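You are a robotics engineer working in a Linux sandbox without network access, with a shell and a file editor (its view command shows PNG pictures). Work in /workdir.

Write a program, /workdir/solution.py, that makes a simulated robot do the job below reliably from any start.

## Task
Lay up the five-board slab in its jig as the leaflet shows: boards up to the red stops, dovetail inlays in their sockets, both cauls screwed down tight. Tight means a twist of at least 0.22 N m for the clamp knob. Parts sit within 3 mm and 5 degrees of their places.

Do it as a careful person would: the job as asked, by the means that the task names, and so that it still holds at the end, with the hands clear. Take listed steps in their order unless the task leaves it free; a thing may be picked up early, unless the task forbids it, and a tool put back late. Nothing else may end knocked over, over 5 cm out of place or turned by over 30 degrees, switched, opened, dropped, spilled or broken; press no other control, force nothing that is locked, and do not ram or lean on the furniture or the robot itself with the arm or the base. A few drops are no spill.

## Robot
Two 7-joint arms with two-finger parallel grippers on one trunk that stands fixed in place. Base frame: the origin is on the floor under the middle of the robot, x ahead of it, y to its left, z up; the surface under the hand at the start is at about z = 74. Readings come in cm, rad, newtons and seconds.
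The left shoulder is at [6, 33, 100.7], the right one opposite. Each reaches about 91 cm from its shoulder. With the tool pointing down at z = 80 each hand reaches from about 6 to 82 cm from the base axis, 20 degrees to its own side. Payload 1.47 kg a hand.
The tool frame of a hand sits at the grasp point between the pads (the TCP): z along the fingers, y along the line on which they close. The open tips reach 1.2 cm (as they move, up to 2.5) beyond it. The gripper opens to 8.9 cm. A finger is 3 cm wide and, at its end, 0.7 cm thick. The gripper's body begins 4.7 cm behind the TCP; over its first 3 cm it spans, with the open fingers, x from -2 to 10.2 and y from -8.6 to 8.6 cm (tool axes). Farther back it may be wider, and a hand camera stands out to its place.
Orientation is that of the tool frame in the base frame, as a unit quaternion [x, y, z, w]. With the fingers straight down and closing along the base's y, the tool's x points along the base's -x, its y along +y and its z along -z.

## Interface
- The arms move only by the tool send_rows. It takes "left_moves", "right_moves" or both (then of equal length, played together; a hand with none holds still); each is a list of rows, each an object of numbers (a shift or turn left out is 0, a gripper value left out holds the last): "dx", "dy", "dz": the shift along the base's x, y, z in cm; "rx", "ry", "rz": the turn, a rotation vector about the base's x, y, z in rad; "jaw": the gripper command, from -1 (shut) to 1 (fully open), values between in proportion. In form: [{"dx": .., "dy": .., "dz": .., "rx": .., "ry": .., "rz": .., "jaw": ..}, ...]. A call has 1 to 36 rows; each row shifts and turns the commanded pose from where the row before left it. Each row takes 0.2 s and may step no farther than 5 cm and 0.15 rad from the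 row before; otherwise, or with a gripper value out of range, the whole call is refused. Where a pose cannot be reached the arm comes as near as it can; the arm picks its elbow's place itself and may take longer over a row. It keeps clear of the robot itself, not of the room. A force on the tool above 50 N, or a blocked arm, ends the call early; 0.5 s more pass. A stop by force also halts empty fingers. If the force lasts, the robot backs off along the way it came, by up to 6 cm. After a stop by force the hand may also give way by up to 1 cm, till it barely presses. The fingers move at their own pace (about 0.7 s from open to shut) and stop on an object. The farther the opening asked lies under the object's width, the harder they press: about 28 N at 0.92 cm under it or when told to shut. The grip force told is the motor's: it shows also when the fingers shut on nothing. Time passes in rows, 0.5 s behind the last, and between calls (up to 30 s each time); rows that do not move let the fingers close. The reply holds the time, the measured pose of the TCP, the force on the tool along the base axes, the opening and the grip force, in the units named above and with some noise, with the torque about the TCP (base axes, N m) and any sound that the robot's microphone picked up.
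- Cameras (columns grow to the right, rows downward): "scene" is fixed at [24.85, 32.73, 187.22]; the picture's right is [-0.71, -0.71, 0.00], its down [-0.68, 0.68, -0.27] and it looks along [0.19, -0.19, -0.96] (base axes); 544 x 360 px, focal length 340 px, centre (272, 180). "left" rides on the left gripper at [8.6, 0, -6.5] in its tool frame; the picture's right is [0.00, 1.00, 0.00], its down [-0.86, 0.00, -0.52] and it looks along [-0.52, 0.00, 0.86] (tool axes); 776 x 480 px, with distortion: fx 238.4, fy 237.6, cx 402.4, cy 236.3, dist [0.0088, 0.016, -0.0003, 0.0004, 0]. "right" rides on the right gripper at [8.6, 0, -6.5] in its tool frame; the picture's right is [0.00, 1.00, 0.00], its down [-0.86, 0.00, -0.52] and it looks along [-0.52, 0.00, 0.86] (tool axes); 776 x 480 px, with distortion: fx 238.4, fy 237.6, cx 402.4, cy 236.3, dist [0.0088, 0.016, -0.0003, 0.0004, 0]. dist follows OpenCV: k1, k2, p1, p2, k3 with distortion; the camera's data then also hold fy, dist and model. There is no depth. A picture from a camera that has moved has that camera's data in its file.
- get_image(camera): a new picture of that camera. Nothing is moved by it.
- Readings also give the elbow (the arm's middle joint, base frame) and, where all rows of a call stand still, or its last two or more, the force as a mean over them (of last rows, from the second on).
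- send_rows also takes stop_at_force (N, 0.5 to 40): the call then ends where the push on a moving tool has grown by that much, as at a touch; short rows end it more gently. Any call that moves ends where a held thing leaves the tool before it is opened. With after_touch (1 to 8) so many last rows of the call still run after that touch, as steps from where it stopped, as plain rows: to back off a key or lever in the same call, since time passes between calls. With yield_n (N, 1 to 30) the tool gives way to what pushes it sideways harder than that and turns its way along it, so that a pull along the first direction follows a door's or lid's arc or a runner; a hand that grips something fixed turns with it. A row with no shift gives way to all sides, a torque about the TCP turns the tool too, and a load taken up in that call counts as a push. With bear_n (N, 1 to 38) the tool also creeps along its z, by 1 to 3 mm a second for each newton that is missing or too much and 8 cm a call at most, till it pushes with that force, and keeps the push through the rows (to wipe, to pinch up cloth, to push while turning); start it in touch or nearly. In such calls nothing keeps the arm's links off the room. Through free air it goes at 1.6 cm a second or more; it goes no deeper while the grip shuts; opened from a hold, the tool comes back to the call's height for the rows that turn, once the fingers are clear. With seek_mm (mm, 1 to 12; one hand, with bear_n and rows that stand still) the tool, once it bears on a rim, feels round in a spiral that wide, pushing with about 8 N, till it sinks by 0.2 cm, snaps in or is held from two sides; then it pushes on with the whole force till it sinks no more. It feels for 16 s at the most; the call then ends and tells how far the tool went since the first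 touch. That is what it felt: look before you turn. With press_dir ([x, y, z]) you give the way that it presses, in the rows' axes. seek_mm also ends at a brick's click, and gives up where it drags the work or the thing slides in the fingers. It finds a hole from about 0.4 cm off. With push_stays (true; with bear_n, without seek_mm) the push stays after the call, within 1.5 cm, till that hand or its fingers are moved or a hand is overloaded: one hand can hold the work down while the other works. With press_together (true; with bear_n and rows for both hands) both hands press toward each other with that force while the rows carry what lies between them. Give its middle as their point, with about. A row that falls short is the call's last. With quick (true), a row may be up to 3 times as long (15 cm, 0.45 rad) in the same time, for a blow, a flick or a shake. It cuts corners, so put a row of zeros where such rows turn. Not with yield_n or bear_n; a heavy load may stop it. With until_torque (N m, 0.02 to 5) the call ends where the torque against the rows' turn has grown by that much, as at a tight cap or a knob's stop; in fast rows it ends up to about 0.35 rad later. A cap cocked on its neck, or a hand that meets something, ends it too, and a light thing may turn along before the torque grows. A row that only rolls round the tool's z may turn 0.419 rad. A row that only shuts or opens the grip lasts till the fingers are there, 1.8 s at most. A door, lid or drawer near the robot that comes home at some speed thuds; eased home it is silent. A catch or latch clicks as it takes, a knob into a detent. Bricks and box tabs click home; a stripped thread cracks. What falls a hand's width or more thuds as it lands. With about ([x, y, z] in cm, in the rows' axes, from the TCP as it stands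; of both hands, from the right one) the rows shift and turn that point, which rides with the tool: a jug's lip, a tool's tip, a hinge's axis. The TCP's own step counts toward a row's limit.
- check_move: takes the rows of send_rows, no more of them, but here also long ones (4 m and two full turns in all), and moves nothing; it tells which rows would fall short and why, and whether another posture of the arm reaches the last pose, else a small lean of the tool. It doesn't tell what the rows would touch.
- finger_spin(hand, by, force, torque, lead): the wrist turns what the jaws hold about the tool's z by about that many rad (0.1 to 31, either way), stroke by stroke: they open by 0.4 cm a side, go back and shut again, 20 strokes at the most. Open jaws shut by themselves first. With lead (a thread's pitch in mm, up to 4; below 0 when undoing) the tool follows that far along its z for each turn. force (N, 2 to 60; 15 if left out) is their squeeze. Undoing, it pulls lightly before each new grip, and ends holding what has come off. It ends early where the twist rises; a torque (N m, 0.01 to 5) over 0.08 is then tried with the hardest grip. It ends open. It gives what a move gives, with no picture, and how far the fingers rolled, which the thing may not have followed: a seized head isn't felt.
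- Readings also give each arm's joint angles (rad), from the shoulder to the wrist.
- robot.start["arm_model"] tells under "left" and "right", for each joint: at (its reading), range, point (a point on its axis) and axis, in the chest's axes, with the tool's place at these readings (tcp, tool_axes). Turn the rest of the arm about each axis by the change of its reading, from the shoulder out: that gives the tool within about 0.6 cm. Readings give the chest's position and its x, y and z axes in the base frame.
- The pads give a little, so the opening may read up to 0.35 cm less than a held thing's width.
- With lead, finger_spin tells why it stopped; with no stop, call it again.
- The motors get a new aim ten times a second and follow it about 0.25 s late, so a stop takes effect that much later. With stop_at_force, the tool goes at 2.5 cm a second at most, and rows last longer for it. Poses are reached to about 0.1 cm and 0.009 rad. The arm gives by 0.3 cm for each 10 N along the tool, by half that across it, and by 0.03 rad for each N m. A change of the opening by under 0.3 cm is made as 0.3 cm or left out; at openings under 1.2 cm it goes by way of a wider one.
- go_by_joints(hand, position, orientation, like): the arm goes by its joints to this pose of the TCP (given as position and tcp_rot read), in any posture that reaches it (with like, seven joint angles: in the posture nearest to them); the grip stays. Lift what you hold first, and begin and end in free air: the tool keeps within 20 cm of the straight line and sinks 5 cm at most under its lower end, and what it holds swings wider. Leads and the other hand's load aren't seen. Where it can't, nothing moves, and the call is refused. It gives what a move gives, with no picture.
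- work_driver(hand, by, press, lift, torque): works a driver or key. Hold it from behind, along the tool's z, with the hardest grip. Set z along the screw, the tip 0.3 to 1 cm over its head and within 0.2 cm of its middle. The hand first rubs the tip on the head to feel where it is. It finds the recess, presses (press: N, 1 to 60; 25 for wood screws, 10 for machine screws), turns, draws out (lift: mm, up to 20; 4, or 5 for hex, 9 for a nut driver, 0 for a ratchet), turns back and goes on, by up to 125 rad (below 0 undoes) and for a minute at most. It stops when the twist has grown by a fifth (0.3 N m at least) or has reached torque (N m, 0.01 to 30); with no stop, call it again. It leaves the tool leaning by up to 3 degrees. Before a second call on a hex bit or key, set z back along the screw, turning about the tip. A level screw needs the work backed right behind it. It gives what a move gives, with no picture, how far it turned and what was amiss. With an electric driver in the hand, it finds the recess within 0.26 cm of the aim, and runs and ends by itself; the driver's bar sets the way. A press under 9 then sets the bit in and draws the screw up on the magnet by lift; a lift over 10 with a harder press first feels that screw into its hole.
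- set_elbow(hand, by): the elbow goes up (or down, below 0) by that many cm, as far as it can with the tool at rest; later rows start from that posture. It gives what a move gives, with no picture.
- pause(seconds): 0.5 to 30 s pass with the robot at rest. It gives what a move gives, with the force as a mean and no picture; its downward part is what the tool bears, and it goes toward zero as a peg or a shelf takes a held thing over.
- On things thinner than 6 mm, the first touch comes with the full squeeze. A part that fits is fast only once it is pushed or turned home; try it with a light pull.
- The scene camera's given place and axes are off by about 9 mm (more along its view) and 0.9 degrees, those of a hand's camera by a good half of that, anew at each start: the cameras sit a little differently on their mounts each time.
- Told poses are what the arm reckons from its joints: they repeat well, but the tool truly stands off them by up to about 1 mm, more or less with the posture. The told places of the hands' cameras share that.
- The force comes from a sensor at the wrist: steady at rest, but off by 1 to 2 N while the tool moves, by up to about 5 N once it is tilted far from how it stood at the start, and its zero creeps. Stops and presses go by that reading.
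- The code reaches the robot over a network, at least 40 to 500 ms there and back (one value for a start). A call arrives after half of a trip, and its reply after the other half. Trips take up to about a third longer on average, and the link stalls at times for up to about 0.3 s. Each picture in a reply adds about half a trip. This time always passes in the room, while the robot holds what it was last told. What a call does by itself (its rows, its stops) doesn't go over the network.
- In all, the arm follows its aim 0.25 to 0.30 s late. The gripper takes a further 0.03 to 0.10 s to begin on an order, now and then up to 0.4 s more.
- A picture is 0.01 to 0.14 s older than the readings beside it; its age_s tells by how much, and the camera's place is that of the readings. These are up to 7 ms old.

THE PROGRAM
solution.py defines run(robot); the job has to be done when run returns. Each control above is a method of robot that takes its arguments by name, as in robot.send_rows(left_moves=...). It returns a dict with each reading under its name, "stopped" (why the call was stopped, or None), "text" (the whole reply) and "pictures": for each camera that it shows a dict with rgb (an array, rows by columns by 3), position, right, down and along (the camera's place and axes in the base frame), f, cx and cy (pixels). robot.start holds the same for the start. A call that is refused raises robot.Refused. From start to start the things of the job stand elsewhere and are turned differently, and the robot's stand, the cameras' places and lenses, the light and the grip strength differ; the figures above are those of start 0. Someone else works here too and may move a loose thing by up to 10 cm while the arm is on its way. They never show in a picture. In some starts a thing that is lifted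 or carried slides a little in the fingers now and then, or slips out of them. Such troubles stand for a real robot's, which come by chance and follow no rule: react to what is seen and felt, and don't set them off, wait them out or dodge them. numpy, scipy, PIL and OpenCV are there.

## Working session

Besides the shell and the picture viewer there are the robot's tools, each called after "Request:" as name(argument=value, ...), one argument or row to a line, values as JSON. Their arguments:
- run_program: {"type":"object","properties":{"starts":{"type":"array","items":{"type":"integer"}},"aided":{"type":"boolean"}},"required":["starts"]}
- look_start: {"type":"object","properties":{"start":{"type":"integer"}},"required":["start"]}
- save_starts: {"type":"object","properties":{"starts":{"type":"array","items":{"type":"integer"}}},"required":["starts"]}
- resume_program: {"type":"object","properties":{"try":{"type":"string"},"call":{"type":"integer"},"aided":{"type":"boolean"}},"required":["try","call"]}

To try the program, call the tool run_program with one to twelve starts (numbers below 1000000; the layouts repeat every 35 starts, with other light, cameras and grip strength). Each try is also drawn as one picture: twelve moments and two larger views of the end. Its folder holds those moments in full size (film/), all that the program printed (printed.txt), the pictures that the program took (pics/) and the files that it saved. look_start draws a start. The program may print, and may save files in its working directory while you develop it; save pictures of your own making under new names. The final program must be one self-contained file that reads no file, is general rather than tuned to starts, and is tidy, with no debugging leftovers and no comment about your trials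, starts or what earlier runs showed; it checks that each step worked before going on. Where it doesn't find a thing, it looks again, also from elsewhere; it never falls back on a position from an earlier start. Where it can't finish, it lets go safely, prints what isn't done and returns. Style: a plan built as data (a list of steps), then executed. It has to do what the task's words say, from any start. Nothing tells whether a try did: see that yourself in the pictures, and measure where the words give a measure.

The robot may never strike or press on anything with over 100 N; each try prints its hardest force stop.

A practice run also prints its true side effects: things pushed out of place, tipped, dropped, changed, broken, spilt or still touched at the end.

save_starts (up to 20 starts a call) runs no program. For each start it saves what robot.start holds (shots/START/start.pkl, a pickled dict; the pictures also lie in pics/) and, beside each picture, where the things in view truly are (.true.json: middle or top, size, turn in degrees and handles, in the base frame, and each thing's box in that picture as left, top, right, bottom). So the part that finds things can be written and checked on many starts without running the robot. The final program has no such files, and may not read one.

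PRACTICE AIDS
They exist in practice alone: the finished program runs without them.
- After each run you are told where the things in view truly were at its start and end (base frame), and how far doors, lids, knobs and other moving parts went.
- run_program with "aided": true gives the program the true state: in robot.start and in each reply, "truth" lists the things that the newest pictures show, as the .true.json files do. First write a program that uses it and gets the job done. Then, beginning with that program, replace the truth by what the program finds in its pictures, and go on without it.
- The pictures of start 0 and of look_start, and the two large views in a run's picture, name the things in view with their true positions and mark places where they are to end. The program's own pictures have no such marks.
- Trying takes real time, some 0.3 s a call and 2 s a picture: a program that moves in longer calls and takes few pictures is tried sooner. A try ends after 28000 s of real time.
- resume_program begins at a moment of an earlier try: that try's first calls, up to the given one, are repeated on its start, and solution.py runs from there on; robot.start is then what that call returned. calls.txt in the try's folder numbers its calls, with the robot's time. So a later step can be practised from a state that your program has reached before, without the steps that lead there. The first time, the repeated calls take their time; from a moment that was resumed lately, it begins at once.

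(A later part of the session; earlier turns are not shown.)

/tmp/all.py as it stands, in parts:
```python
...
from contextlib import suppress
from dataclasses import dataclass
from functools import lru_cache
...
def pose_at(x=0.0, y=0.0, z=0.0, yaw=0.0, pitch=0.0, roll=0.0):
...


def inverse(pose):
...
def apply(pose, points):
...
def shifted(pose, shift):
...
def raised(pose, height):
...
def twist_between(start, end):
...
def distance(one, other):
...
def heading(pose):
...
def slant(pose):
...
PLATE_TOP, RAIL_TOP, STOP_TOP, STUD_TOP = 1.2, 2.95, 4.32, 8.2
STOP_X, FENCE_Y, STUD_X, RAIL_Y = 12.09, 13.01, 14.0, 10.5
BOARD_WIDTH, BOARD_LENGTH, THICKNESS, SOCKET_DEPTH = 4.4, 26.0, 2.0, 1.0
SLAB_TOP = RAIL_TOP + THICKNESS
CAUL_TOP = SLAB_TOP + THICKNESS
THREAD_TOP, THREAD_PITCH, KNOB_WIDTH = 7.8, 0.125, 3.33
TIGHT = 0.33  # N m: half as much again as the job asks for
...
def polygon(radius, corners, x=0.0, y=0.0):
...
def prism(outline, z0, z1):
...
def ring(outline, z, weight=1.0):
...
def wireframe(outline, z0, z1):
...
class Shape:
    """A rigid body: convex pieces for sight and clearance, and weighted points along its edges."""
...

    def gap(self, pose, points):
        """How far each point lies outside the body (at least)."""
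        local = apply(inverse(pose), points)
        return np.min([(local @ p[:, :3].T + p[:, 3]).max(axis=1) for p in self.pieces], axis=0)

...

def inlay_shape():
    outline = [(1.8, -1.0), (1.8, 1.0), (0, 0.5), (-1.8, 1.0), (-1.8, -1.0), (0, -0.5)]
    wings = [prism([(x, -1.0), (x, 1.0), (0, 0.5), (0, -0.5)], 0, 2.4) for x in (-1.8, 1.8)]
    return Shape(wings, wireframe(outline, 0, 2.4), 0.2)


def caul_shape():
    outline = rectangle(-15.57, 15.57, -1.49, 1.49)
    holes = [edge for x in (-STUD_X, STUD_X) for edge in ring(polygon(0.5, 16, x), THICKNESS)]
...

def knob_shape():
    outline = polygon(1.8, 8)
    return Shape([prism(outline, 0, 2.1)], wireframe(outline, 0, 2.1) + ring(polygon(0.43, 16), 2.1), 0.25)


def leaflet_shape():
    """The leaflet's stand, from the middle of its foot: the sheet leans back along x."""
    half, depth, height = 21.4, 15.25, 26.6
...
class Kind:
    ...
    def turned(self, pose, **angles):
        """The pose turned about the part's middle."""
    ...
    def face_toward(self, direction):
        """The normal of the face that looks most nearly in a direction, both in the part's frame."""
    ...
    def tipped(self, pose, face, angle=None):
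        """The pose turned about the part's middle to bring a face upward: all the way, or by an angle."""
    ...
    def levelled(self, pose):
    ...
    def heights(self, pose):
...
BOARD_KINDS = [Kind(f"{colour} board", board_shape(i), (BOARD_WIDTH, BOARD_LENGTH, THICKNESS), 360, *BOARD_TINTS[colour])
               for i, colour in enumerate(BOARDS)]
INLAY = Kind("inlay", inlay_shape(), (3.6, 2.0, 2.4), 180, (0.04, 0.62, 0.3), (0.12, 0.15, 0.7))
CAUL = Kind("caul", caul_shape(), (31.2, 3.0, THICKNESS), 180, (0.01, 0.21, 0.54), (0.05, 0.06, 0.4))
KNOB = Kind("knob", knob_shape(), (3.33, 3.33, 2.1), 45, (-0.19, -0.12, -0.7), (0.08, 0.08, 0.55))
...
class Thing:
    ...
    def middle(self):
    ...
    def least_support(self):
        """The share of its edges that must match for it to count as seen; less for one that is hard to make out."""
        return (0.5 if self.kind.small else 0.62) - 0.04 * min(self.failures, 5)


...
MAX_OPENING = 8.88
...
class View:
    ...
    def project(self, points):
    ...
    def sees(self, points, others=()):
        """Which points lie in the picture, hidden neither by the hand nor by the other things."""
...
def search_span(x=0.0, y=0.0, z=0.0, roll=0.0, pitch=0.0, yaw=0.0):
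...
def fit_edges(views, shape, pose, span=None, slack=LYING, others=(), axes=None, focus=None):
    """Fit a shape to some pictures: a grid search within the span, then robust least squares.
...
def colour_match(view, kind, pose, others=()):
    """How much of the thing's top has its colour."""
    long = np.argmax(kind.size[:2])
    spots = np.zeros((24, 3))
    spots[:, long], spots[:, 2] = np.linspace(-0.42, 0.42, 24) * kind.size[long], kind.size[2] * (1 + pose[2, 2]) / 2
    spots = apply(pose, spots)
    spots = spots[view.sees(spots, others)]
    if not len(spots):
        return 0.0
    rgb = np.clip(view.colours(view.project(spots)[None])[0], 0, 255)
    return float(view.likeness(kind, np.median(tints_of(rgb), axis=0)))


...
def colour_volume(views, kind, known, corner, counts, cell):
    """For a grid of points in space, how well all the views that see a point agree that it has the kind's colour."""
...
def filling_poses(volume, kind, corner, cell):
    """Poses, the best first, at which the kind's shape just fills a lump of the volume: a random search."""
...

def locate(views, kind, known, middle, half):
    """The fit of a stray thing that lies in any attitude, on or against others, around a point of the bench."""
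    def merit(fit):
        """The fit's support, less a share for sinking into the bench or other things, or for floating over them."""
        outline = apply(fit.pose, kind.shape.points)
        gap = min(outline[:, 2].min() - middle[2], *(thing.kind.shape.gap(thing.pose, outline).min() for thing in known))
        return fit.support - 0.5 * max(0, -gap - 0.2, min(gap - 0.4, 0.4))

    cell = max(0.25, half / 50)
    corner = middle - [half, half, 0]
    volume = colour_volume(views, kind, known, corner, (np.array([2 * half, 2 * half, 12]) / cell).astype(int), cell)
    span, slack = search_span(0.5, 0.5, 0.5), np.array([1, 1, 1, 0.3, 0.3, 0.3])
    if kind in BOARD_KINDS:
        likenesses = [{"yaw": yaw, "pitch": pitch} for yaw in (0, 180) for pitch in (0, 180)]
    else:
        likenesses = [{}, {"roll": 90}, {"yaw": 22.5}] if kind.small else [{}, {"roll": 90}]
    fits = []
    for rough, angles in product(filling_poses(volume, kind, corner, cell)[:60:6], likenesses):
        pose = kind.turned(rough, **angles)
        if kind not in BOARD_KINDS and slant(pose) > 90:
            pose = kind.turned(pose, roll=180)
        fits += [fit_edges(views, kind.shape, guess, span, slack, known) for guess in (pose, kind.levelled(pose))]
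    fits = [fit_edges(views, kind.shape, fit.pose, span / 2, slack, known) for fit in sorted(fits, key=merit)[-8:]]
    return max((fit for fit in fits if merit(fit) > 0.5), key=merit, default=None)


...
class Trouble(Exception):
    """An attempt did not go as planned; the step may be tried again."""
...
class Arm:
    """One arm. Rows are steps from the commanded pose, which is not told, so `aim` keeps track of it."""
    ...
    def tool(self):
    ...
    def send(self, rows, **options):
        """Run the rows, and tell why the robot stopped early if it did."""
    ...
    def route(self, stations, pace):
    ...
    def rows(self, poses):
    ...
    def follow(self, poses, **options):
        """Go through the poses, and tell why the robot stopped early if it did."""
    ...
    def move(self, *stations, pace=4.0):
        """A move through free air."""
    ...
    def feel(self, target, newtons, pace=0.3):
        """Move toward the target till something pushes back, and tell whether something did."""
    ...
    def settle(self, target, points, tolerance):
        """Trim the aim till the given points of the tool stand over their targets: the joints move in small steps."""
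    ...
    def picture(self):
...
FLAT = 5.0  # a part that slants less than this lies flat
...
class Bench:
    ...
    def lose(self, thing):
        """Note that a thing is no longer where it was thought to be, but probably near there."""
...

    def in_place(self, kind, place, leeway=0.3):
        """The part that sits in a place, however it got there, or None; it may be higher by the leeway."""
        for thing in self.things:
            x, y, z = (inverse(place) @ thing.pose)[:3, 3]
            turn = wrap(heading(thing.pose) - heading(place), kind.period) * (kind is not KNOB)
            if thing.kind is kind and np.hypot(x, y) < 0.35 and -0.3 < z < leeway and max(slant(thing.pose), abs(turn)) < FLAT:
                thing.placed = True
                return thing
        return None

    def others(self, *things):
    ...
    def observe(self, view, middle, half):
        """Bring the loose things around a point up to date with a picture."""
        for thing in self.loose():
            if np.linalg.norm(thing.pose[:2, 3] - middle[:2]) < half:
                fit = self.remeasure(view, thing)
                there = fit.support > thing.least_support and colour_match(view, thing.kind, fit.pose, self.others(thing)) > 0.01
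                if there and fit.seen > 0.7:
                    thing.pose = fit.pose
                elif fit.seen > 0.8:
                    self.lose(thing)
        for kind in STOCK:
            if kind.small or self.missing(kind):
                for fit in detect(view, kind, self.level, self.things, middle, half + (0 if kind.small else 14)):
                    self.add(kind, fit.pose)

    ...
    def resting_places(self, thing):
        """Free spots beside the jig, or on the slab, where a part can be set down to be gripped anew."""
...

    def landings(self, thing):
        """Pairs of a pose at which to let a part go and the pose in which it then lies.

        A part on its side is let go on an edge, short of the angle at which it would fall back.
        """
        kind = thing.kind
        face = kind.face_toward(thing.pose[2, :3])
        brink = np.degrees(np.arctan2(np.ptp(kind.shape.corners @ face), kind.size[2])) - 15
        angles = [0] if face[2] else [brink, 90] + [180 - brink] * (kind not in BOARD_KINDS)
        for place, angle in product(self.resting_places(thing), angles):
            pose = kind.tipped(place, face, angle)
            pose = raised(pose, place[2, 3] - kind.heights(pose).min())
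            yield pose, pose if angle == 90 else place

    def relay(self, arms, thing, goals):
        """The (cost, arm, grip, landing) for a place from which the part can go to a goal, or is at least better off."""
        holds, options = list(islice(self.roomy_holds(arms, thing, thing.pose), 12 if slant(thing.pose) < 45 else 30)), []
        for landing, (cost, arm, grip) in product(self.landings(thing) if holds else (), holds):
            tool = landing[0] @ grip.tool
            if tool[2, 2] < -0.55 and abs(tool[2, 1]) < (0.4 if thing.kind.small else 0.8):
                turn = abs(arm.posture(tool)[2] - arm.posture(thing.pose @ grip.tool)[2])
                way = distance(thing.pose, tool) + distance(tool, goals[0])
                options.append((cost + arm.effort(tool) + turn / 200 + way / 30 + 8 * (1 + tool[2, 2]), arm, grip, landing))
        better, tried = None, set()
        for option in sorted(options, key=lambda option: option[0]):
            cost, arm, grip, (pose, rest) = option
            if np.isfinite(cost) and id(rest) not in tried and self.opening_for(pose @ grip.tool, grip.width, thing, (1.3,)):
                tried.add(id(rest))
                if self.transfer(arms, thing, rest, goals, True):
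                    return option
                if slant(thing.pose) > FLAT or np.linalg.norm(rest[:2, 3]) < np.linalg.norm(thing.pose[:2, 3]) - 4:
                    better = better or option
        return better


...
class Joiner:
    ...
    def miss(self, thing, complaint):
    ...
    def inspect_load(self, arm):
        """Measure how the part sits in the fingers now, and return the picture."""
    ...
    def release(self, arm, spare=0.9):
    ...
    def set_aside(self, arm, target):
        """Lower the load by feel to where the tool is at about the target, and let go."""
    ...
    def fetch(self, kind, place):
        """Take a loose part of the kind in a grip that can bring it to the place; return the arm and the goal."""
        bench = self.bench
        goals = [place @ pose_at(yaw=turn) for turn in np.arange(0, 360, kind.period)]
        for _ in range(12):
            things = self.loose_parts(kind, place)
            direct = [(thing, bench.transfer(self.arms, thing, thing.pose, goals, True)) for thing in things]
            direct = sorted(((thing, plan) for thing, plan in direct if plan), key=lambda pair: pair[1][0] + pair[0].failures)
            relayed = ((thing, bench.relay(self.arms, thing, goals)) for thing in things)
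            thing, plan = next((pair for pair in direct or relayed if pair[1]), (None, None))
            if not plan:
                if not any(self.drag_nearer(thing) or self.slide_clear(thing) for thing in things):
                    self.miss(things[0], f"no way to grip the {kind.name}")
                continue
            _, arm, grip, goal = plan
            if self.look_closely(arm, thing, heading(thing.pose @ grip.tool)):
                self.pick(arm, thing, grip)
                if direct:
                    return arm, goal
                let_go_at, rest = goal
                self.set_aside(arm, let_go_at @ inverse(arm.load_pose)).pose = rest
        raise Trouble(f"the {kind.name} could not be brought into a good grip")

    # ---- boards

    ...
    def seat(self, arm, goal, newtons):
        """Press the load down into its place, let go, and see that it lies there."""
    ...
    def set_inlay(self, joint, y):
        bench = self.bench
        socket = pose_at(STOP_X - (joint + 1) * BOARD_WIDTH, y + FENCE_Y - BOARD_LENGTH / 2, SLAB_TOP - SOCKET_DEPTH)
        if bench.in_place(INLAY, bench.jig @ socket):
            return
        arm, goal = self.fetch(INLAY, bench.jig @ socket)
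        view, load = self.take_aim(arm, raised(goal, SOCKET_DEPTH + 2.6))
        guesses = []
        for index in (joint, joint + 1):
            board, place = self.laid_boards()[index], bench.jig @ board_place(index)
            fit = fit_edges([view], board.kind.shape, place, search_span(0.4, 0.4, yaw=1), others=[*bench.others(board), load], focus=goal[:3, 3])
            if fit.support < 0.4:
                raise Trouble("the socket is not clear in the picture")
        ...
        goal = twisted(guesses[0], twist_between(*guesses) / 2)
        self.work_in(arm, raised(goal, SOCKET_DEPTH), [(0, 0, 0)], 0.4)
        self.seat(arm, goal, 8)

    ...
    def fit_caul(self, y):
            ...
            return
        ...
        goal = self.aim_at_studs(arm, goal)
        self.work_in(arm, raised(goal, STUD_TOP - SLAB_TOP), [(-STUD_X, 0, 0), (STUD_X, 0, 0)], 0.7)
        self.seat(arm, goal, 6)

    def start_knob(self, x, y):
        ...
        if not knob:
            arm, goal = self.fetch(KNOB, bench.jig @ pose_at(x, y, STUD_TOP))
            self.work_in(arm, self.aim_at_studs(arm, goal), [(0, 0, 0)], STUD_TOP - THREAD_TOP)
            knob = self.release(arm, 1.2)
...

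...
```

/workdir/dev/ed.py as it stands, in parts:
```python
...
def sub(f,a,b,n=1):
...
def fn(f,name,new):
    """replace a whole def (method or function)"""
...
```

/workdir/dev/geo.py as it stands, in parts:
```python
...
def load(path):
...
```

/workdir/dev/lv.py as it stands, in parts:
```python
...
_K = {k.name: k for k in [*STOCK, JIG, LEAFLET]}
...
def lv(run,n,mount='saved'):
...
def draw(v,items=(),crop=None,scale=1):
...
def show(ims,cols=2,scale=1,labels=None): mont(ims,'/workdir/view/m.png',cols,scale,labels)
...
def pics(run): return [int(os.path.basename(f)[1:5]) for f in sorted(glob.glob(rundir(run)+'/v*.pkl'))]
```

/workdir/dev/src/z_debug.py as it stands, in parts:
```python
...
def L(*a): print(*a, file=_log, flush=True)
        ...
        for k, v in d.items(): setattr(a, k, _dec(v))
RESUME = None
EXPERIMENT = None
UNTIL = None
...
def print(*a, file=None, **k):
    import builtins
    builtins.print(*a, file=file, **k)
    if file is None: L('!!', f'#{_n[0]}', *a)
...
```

View /workdir/view/m.png

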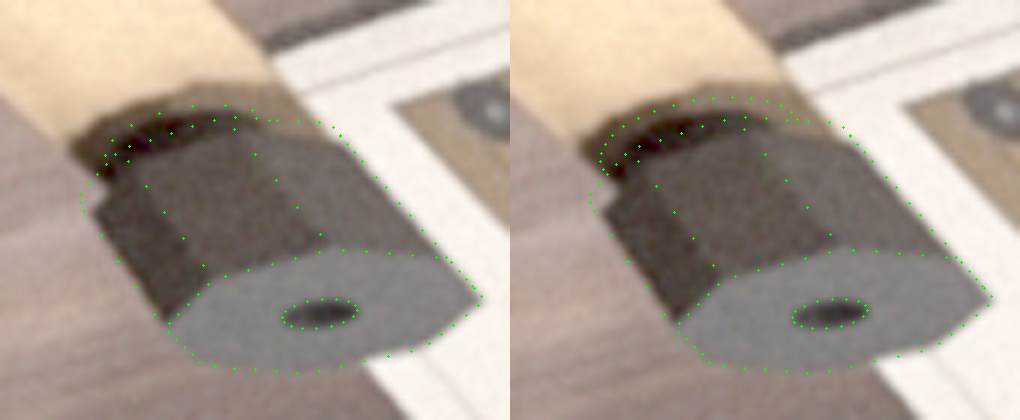

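```bash
cd /workdir && cat > /tmp/b.py <<'E'
exec(open('/workdir/dev/lv.py').read())
def shp(z0,R,top=2.1):
    o=polygon(1.8,8);k=polygon(R,16)
    return Shape([prism(o,z0,top),prism(k,0,z0)],wireframe(o,z0,top)+ring(polygon(0.43,16),top)+ring(k,0,0.4),0.25)
V={KNOB:[],INLAY:[]}
for s in (0,2,4,6,13,18):
    r=f'015_start{s}'
    for n in pics(r)[30:]:
        v=lv(r,n)
        if v.arm['load'] and v.arm['load'].kind.small: v.tag=(s,n);V[v.arm['load'].kind].append(v)
for z0 in (0.01,0.5,0.6,0.7,0.8,0.9):
    S=shp(z0,1.15);print(z0,'%.3f'%np.mean([fit_edges([v],S,v.tool@v.arm['load_pose'],search_span(.2,.1,.3),np.array([.2,.1,.2,.001,.001,.001]),axes=v.tool[:3,:3]).support for v in V[KNOB]]),end='; ')
print()
for k,S in ((KNOB,shp(0.7,1.15)),(INLAY,INLAY.shape)):
  R=[]
  for v in V[k]:
    T=v.tool@v.arm['load_pose'];A=v.tool[:3,:3];c=Thing(k,T).middle
    f=fit_edges([v],S,T,search_span(.3,.1,.6),np.array([.2,.1,.3,.001,.001,.001]),axes=A)
    t=min(v.truth,key=lambda t:np.linalg.norm(t['centre']-c));d=(t['centre']-c)@A
    R.append(np.r_[f.support,twist_between(T,f.pose)[:3]@A,d if np.linalg.norm(d)<1 else [np.nan]*3])
  R=np.array(R);print(k.name,len(R),'mean',np.nanmean(R,0),'sd',np.nanstd(R,0),'min sup',R[:,0].min().round(2),'sd of diff',np.nanstd(R[:,1:4]-R[:,4:],0))
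E
OMP_NUM_THREADS=1 python3 /tmp/b.py
```

```text
0.01 0.697; 0.5 0.714; 0.6 0.724; 0.7 0.734; 0.8 0.733; 0.9 0.710; 
knob 28 mean [ 0.76 -0.04 -0.01  0.08  0.04 -0.01  0.04] sd [0.11 0.14 0.06 0.18 0.1  0.04 0.06] min sup 0.54 sd of diff [0.08 0.06 0.05]
inlay 45 mean [ 0.53  0.02 -0.01  0.11  0.03  0.    0.03] sd [0.08 0.16 0.05 0.17 0.07 0.04 0.09] min sup 0.35 sd of diff [0.16 0.06 0.16]
```

```bash
cd /workdir && cat > /tmp/b.py <<'E'
exec(open('/workdir/dev/lv.py').read())
c=[]
for s in (0,4,6,13,18):
    r=f'015_start{s}'
    for n in pics(r)[35:70]:
        v=lv(r,n)
        for t in v.things:
            if t.kind is INLAY and not t.placed and v.sees(apply(t.pose,INLAY.shape.corners*1.3),[o for o in v.things if o is not t]).all():
                d=v.eye-t.middle;D=np.linalg.norm(d);c.append((D*(d[2]/D)**1.2,r,n,t.pose))
c.sort(key=lambda a:a[0]);ims=[]
for _,r,n,T in c[:6:2]:
    v=lv(r,n);u,w=v.project(apply(T,[(0,0,1.2)]))[0].astype(int);f=fit_edges([v],INLAY.shape,T,search_span(.3,.3,yaw=5));v.rgb=255*(v.rgb/255)**0.7
    ims.append(draw(v,[(INLAY.shape,f.pose)],(max(0,u-42),max(0,w-38),u+42,w+38),5))
show(ims,3)
E
OMP_NUM_THREADS=1 python3 /tmp/b.py
```

```text
(no output)
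```

View /workdir/view/m.png

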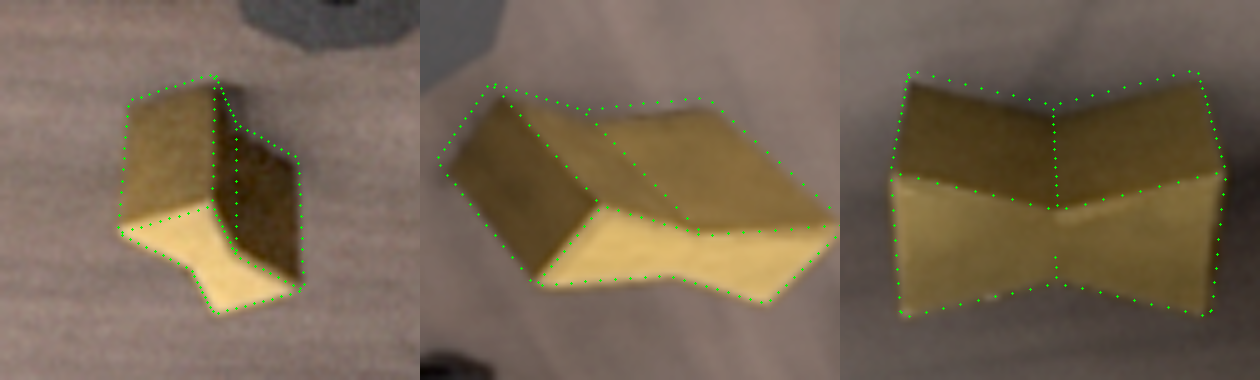

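```bash
cd /workdir; cat > /tmp/e4.py <<'E'
exec(open('/workdir/dev/ed.py').read())
fn('a','inlay_shape','''
def inlay_shape():
    """A bow tie with a chamfered foot."""
    body, foot = ([(0, -neck), (end, -wing), (end, wing), (0, neck), (-end, wing), (-end, -wing)]
                  for end, wing, neck in ((1.8, 1.0, 0.5), (1.67, 0.85, 0.37)))
    wing = np.array(prism(body[:4], 0.25, 2.4) + prism(foot[:4], 0, 0))
    return Shape([wing, wing * [-1, 1, 1]], wireframe(body, 0.25, 2.4) + ring(foot, 0, 0.4), 0.2)
''')
fn('a','knob_shape','''
def knob_shape():
    """An eight-sided head on a round collar."""
    head, collar, bore = polygon(1.8, 8), polygon(1.15, 16), polygon(0.43, 16)
    edges = wireframe(head, 0.75, 2.1) + ring(bore, 2.1) + ring(collar, 0, 0.4) + ring(bore, 0, 0.4)
    return Shape([prism(head, 0.75, 2.1), prism(collar, 0, 0.75)], edges, 0.25)
''')
sub('a','''    def gap(self, pose, points):''','''    def evened(self):
        """The shape with equal weight on all edges, for when it is not known which way up it lies."""
        twin = copy(self)
        twin.weights = np.ones_like(self.weights)
        return twin

    def gap(self, pose, points):''')
sub('a','from dataclasses','from copy import copy\nfrom dataclasses')
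fn('b','locate','''
def locate(views, kind, known, middle, half):
    """The fit of a stray thing that lies in any attitude, on or against others, around a point of the bench."""
    def merit(fit):
        """The fit's support, less a share for sinking into the bench or other things, or for floating over them."""
        outline = apply(fit.pose, shape.points)
        gap = min(outline[:, 2].min() - middle[2], *(thing.kind.shape.gap(thing.pose, outline).min() for thing in known))
        return fit.support + 0.015 * fit.pose[2, 2] - 0.5 * max(0, -gap - 0.15, min(gap - 0.2, 0.4))

    def fit_near(pose, way):
        pose = kind.turned(pose, roll=180 * (kind is CAUL and slant(pose) > 90))
        return fit_edges(views, shape, pose, search_span(way, way, way), np.array([1, 1, 1, 0.3, 0.3, 0.3]), known)

    shape, cell, corner = kind.shape.evened(), max(0.25, half / 50), middle - [half, half, 0]
    volume = colour_volume(views, kind, known, corner, (np.array([2 * half, 2 * half, 12]) / cell).astype(int), cell)
    alike = {"yaw": 180} if kind in BOARD_KINDS else {"yaw": 22.5} if kind is KNOB else {"roll": 90}
    guesses = [kind.turned(rough, **angles) for rough in filling_poses(volume, kind, corner, cell)[:60:6] for angles in ({}, alike)]
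    fits = [fit_near(pose, 0.5) for guess in guesses for pose in (guess, kind.levelled(guess))]
    fits = [fit_near(kind.turned(fit.pose, pitch=pitch, **angles), way)
            for fit in sorted(fits, key=merit)[-4:] for pitch, angles, way in product((0, 180), ({}, alike), (0.3, 0.9))]
    return max((fit for fit in fits if merit(fit) > 0.42), key=merit, default=None)
''')
sub('d','''                there = fit.support > thing.least_support and colour_match(view, thing.kind, fit.pose, self.others(thing)) > 0.01
                if there and fit.seen > 0.7:''','''                if fit.support > thing.least_support and fit.seen > 0.7:''')
sub('b',' * kind.size[long], kind.size[2] * (1 + pose[2, 2]) / 2',' * kind.size[long], kind.size[2]')
sub('a','(0.5 if self.kind.small else 0.62) - 0.04 * min(self.failures, 5)','(0.47 if self.kind.small else 0.59) - 0.03 * min(self.failures, 5)')
fn('d','landings','''
    def landings(self, thing):
        """Pairs of a pose at which to let a part go and the pose in which it then lies.

        A part on its side is let go on an edge, so near to upright that it falls that way, or else
        as it is. One that is upside down is first laid on its side.
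        """
        kind = thing.kind
        face = kind.face_toward(thing.pose[2, :3])
        angles = {1: [(0, 0)], 0: [(20 if kind.small else 41, 0), (90, 90)], -1: [(105, 90)]}[round(face[2])]
        faces = [(0, 1, 0), (0, -1, 0)] if face[2] < 0 else [face]
        for place, pair, face in product(self.resting_places(thing), angles, faces):
            poses = [kind.tipped(place, face, angle) for angle in pair]
            yield [raised(pose, place[2, 3] - kind.heights(pose).min()) for pose in poses]
''')
sub('d','''            if np.isfinite(cost) and id(rest) not in tried''','''            if np.isfinite(cost) and not (better and slant(rest) > FLAT) and id(rest) not in tried''')
sub('d','def in_place(self, kind, place, leeway=0.3)','def in_place(self, kind, place, leeway=0.2)')
sub('e','''                self.set_aside(arm, let_go_at @ inverse(arm.load_pose)).pose = rest
''','''                self.set_aside(arm, let_go_at @ inverse(arm.load_pose)).pose = rest
                if slant(rest) < FLAT < slant(let_go_at):
                    bench.lose(thing)
''')
fn('e','work_in','''
    def work_in(self, arm, rim, spots, probe, depth):
        """Lower the load from its pose at a rim to a depth under that, feeling round where its given spots catch."""
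        def sunk():
            return rim[2, 3] - apply(arm.tool @ arm.load_pose, spots)[:, 2].max()

        for trial in range(20):
            aside = np.sqrt(trial / 19) * np.array([0.32 * np.cos(2.4 * trial), 0.2 * np.sin(2.4 * trial), 0])
            tool = shifted(rim, apply(pose_at(yaw=heading(arm.aim)), aside)) @ inverse(arm.load_pose)
            arm.move(raised(tool, 0.3), pace=1)
            arm.settle(raised(tool, 0.3), apply(arm.load_pose, spots), 0.04 * len(spots))
            arm.follow(arm.route([raised(arm.aim, tool[2, 3] - probe - arm.aim[2, 3])], 0.2))
            if not arm.load.kind.small:
                self.inspect_load(arm)
            entered = sunk() > 0.55 * probe
            if entered and depth > probe:
                arm.feel(raised(arm.aim, probe - depth - 0.9), 7, 0.2)
            if entered and sunk() > depth - 0.4:
                return
            arm.move(raised(arm.aim, tool[2, 3] + 0.6 + entered - arm.aim[2, 3]), pace=0.5)
            if entered or trial % 4 == 3:
                self.inspect_load(arm)
        raise Trouble(f"the {arm.load.kind.name} catches and does not go in")
''')
fn('e','seat','''
    def leave_at(self, arm, goal):
        """Let go of the load in its place, and see that it lies there."""
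        thing = self.release(arm)
        fit = fit_edges([arm.picture()], thing.kind.shape, goal, search_span(0.6, 0.6), others=self.bench.others(thing))
        if fit.support < 0.45 or distance(fit.pose, goal) > 0.3:
            self.miss(thing, f"the {thing.kind.name} is not seen in its place")
        thing.pose, thing.placed = goal, True
''')
sub('e','''[(0, 0, 0)], 0.4)
        self.seat(arm, goal, 8)''','''[(0, 0, 0)], 0.4, SOCKET_DEPTH)
        self.leave_at(arm, goal)''')
sub('e','''(STUD_X, 0, 0)], 0.7)
        self.seat(arm, goal, 6)''','''(STUD_X, 0, 0)], 0.7, STUD_TOP - SLAB_TOP)
        self.leave_at(arm, goal)''')
sub('e','[(0, 0, 0)], STUD_TOP - THREAD_TOP)','[(0, 0, 0)], LEAD_IN, LEAD_IN)')
sub('a','THREAD_TOP, THREAD_PITCH, KNOB_WIDTH = 7.8, 0.125, 3.33','LEAD_IN, THREAD_PITCH, KNOB_WIDTH = 0.4, 0.125, 3.33\nTHREAD_TOP = STUD_TOP - LEAD_IN')
sub('z','RESUME = None\n','''CHAOS = {}
_dice = np.random.default_rng()
_follow = Arm.follow
def _f(self, poses, **o):
    if self.load and len(poses) > 9 and not o and not _J[0].upset and _dice.random() < CHAOS.get(self.load.kind.name.split()[-1], 0) / (1 + self.load.failures):
        n = int(_dice.integers(6, min(len(poses), 36))); rows = self.rows(poses[:n])
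        rows[-4]['jaw'] = 2 * (self.opening + 0.8) / MAX_OPENING - 1
        L('CHAOS'); self.send(rows); self.aim = self.tool; self.dropped = True
        raise Trouble('CHAOS')
    return _follow(self, poses, **o)
Arm.follow = _f
RESUME = None
''')
sub('z',"    builtins.print(*a, file=file, **k)","    if file or not CHAOS or a[0].startswith(('The', 'Not', 'Trace')) or 'Error' in a[0]: builtins.print(*(a if file else [a[0][:60] if a[0].startswith('Not') else a[0]]), file=file, **k)")
E
python3 /tmp/e4.py; python3 dev/names.py; cat > /tmp/b.py <<'E'
exec(open('/workdir/dev/lv.py').read())
import re
for s in (0,2,6,15,18):
    r=f'015_start{s}';last=[];k=0
    for l in open(f'runs/{r}/log.txt'):
        if ' PIC ' in l: last=(last+[int(l.split()[0][1:])])[-3:]
        m=re.match(r' > look_round (.*?) \[(.*?)\] (\d+) views 3 -> (.*?\]|None).*?TRUE (.*)',l)
        if m and k<4:
            k+=1;K=_K[m[1]];spot=np.array(m[2].split(),float);vs=[lv(r,n) for n in last];t=time.time()
            f=locate(vs,K,vs[-1].things,np.r_[spot[:2],vs[0].jig[2,3]],int(m[3])+max(K.size)/2)
            print(s,K.name[:5],m[3],f and f'{Thing(K,f.pose).middle} sl {slant(f.pose):.0f} h {heading(f.pose):.0f} {f.support:.2f}','was',m[4],'%.0fs'%(time.time()-t))
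E
OMP_NUM_THREADS=1 python3 /tmp/b.py
```

```text
undefined set()
unused []
attrs? set()
1828 lines, longest 165
0 brown 10 [36.76 45.26 74.99] sl 1 h -2 0.82 was [36.77 45.26 74.99] 5s
0 pink  10 [60.92 38.18 74.93] sl 0 h -1 0.86 was [60.92 38.18 74.92] 8s
0 inlay 10 [ 71.92 -15.35  75.08] sl 2 h -122 0.67 was [ 71.98 -15.36  75.08] 5s
0 inlay 4 [ 71.9  -15.36  75.1 ] sl 1 h -122 0.77 was [ 71.89 -15.36  75.09] 5s
2 inlay 10 [ 61.2  -46.16  75.15] sl 0 h -47 0.81 was [ 61.16 -46.17  75.12] 5s
2 inlay 4 [ 61.18 -46.14  75.18] sl 0 h -46 0.65 was [ 61.18 -46.14  75.17] 5s
6 inlay 10 [ 55.2  -44.79  75.1 ] sl 1 h -132 0.76 was [ 55.18 -44.78  75.12] 5s
6 inlay 4 [ 55.21 -44.8   75.18] sl 1 h -131 0.75 was [ 55.2  -44.79  75.16] 5s
6 caul 10 [ 54.97 -14.86  74.98] sl 1 h -1 0.94 was [ 54.01 -14.83  74.95] 6s
6 knob 10 [ 68.68 -26.65  75.08] sl 1 h 121 0.76 was [ 68.64 -26.64  75.1 ] 5s
15 caul 10 [73.62 -5.92 74.98] sl 1 h -89 0.92 was [73.65 -5.91 74.94] 6s
15 caul 10 [73.62 -5.93 74.94] sl 2 h 91 0.91 was [73.64 -5.93 74.91] 6s
15 caul 10 [73.61 -5.94 74.91] sl 2 h 91 0.87 was [74.08 -5.93 74.4 ] 6s
15 caul 10 [73.63 -5.92 74.93] sl 2 h -89 0.91 was [74.08 -5.91 74.44] 6s
18 brown 10 [53.92 41.11 74.96] sl 0 h 0 0.76 was [53.93 41.11 74.96] 7s
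18 inlay 10 [66.46 -0.87 80.09] sl 0 h 160 0.84 was [66.48 -0.86 80.08] 6s
18 inlay 4 [66.47 -0.86 80.18] sl 0 h -20 0.78 was [66.47 -0.84 80.17] 6s
18 knob 10 None was [ 47.77 -26.01  75.1 ] 5s
```

```bash
cd /workdir; ls; ls dev dev/src; wc -l dev/src/*; cat dev/build.sh; cat /tmp/b.py; nproc
```

```text
__pycache__
dev
pics
runs
shots
solution.py
start0
view
dev:
at.sh
ba.py
build.sh
cal0.pkl
col.py
ed.py
geo.py
jigs.pkl
lf.pkl
lib0.py
log.sh
lv.py
meas.py
meas2.py
meas3.py
meas4.py
mont.py
names.py
res.sh
src
stats.py
stats2.py
t1.py
t2.py

dev/src:
a_shapes.py
b_vision.py
c_arm.py
d_bench.py
e_job.py
z_debug.py
   311 dev/src/a_shapes.py
   368 dev/src/b_vision.py
   243 dev/src/c_arm.py
   308 dev/src/d_bench.py
   597 dev/src/e_job.py
   118 dev/src/z_debug.py
  1945 total
#!/bin/bash
# build.sh [final | "extra python lines"]
cd /workdir
if [ "$1" = final ]; then cat dev/src/[a-y]_*.py > solution.py; else cat dev/src/[a-z]_*.py > solution.py; echo "$1" >> solution.py; fi
python3 -m py_compile solution.py
exec(open('/workdir/dev/lv.py').read())
import re
for s in (0,2,6,15,18):
    r=f'015_start{s}';last=[];k=0
    for l in open(f'runs/{r}/log.txt'):
        if ' PIC ' in l: last=(last+[int(l.split()[0][1:])])[-3:]
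        m=re.match(r' > look_round (.*?) \[(.*?)\] (\d+) views 3 -> (.*?\]|None).*?TRUE (.*)',l)
        if m and k<4:
            k+=1;K=_K[m[1]];spot=np.array(m[2].split(),float);vs=[lv(r,n) for n in last];t=time.time()
            f=locate(vs,K,vs[-1].things,np.r_[spot[:2],vs[0].jig[2,3]],int(m[3])+max(K.size)/2)
            print(s,K.name[:5],m[3],f and f'{Thing(K,f.pose).middle} sl {slant(f.pose):.0f} h {heading(f.pose):.0f} {f.support:.2f}','was',m[4],'%.0fs'%(time.time()-t))
2
```

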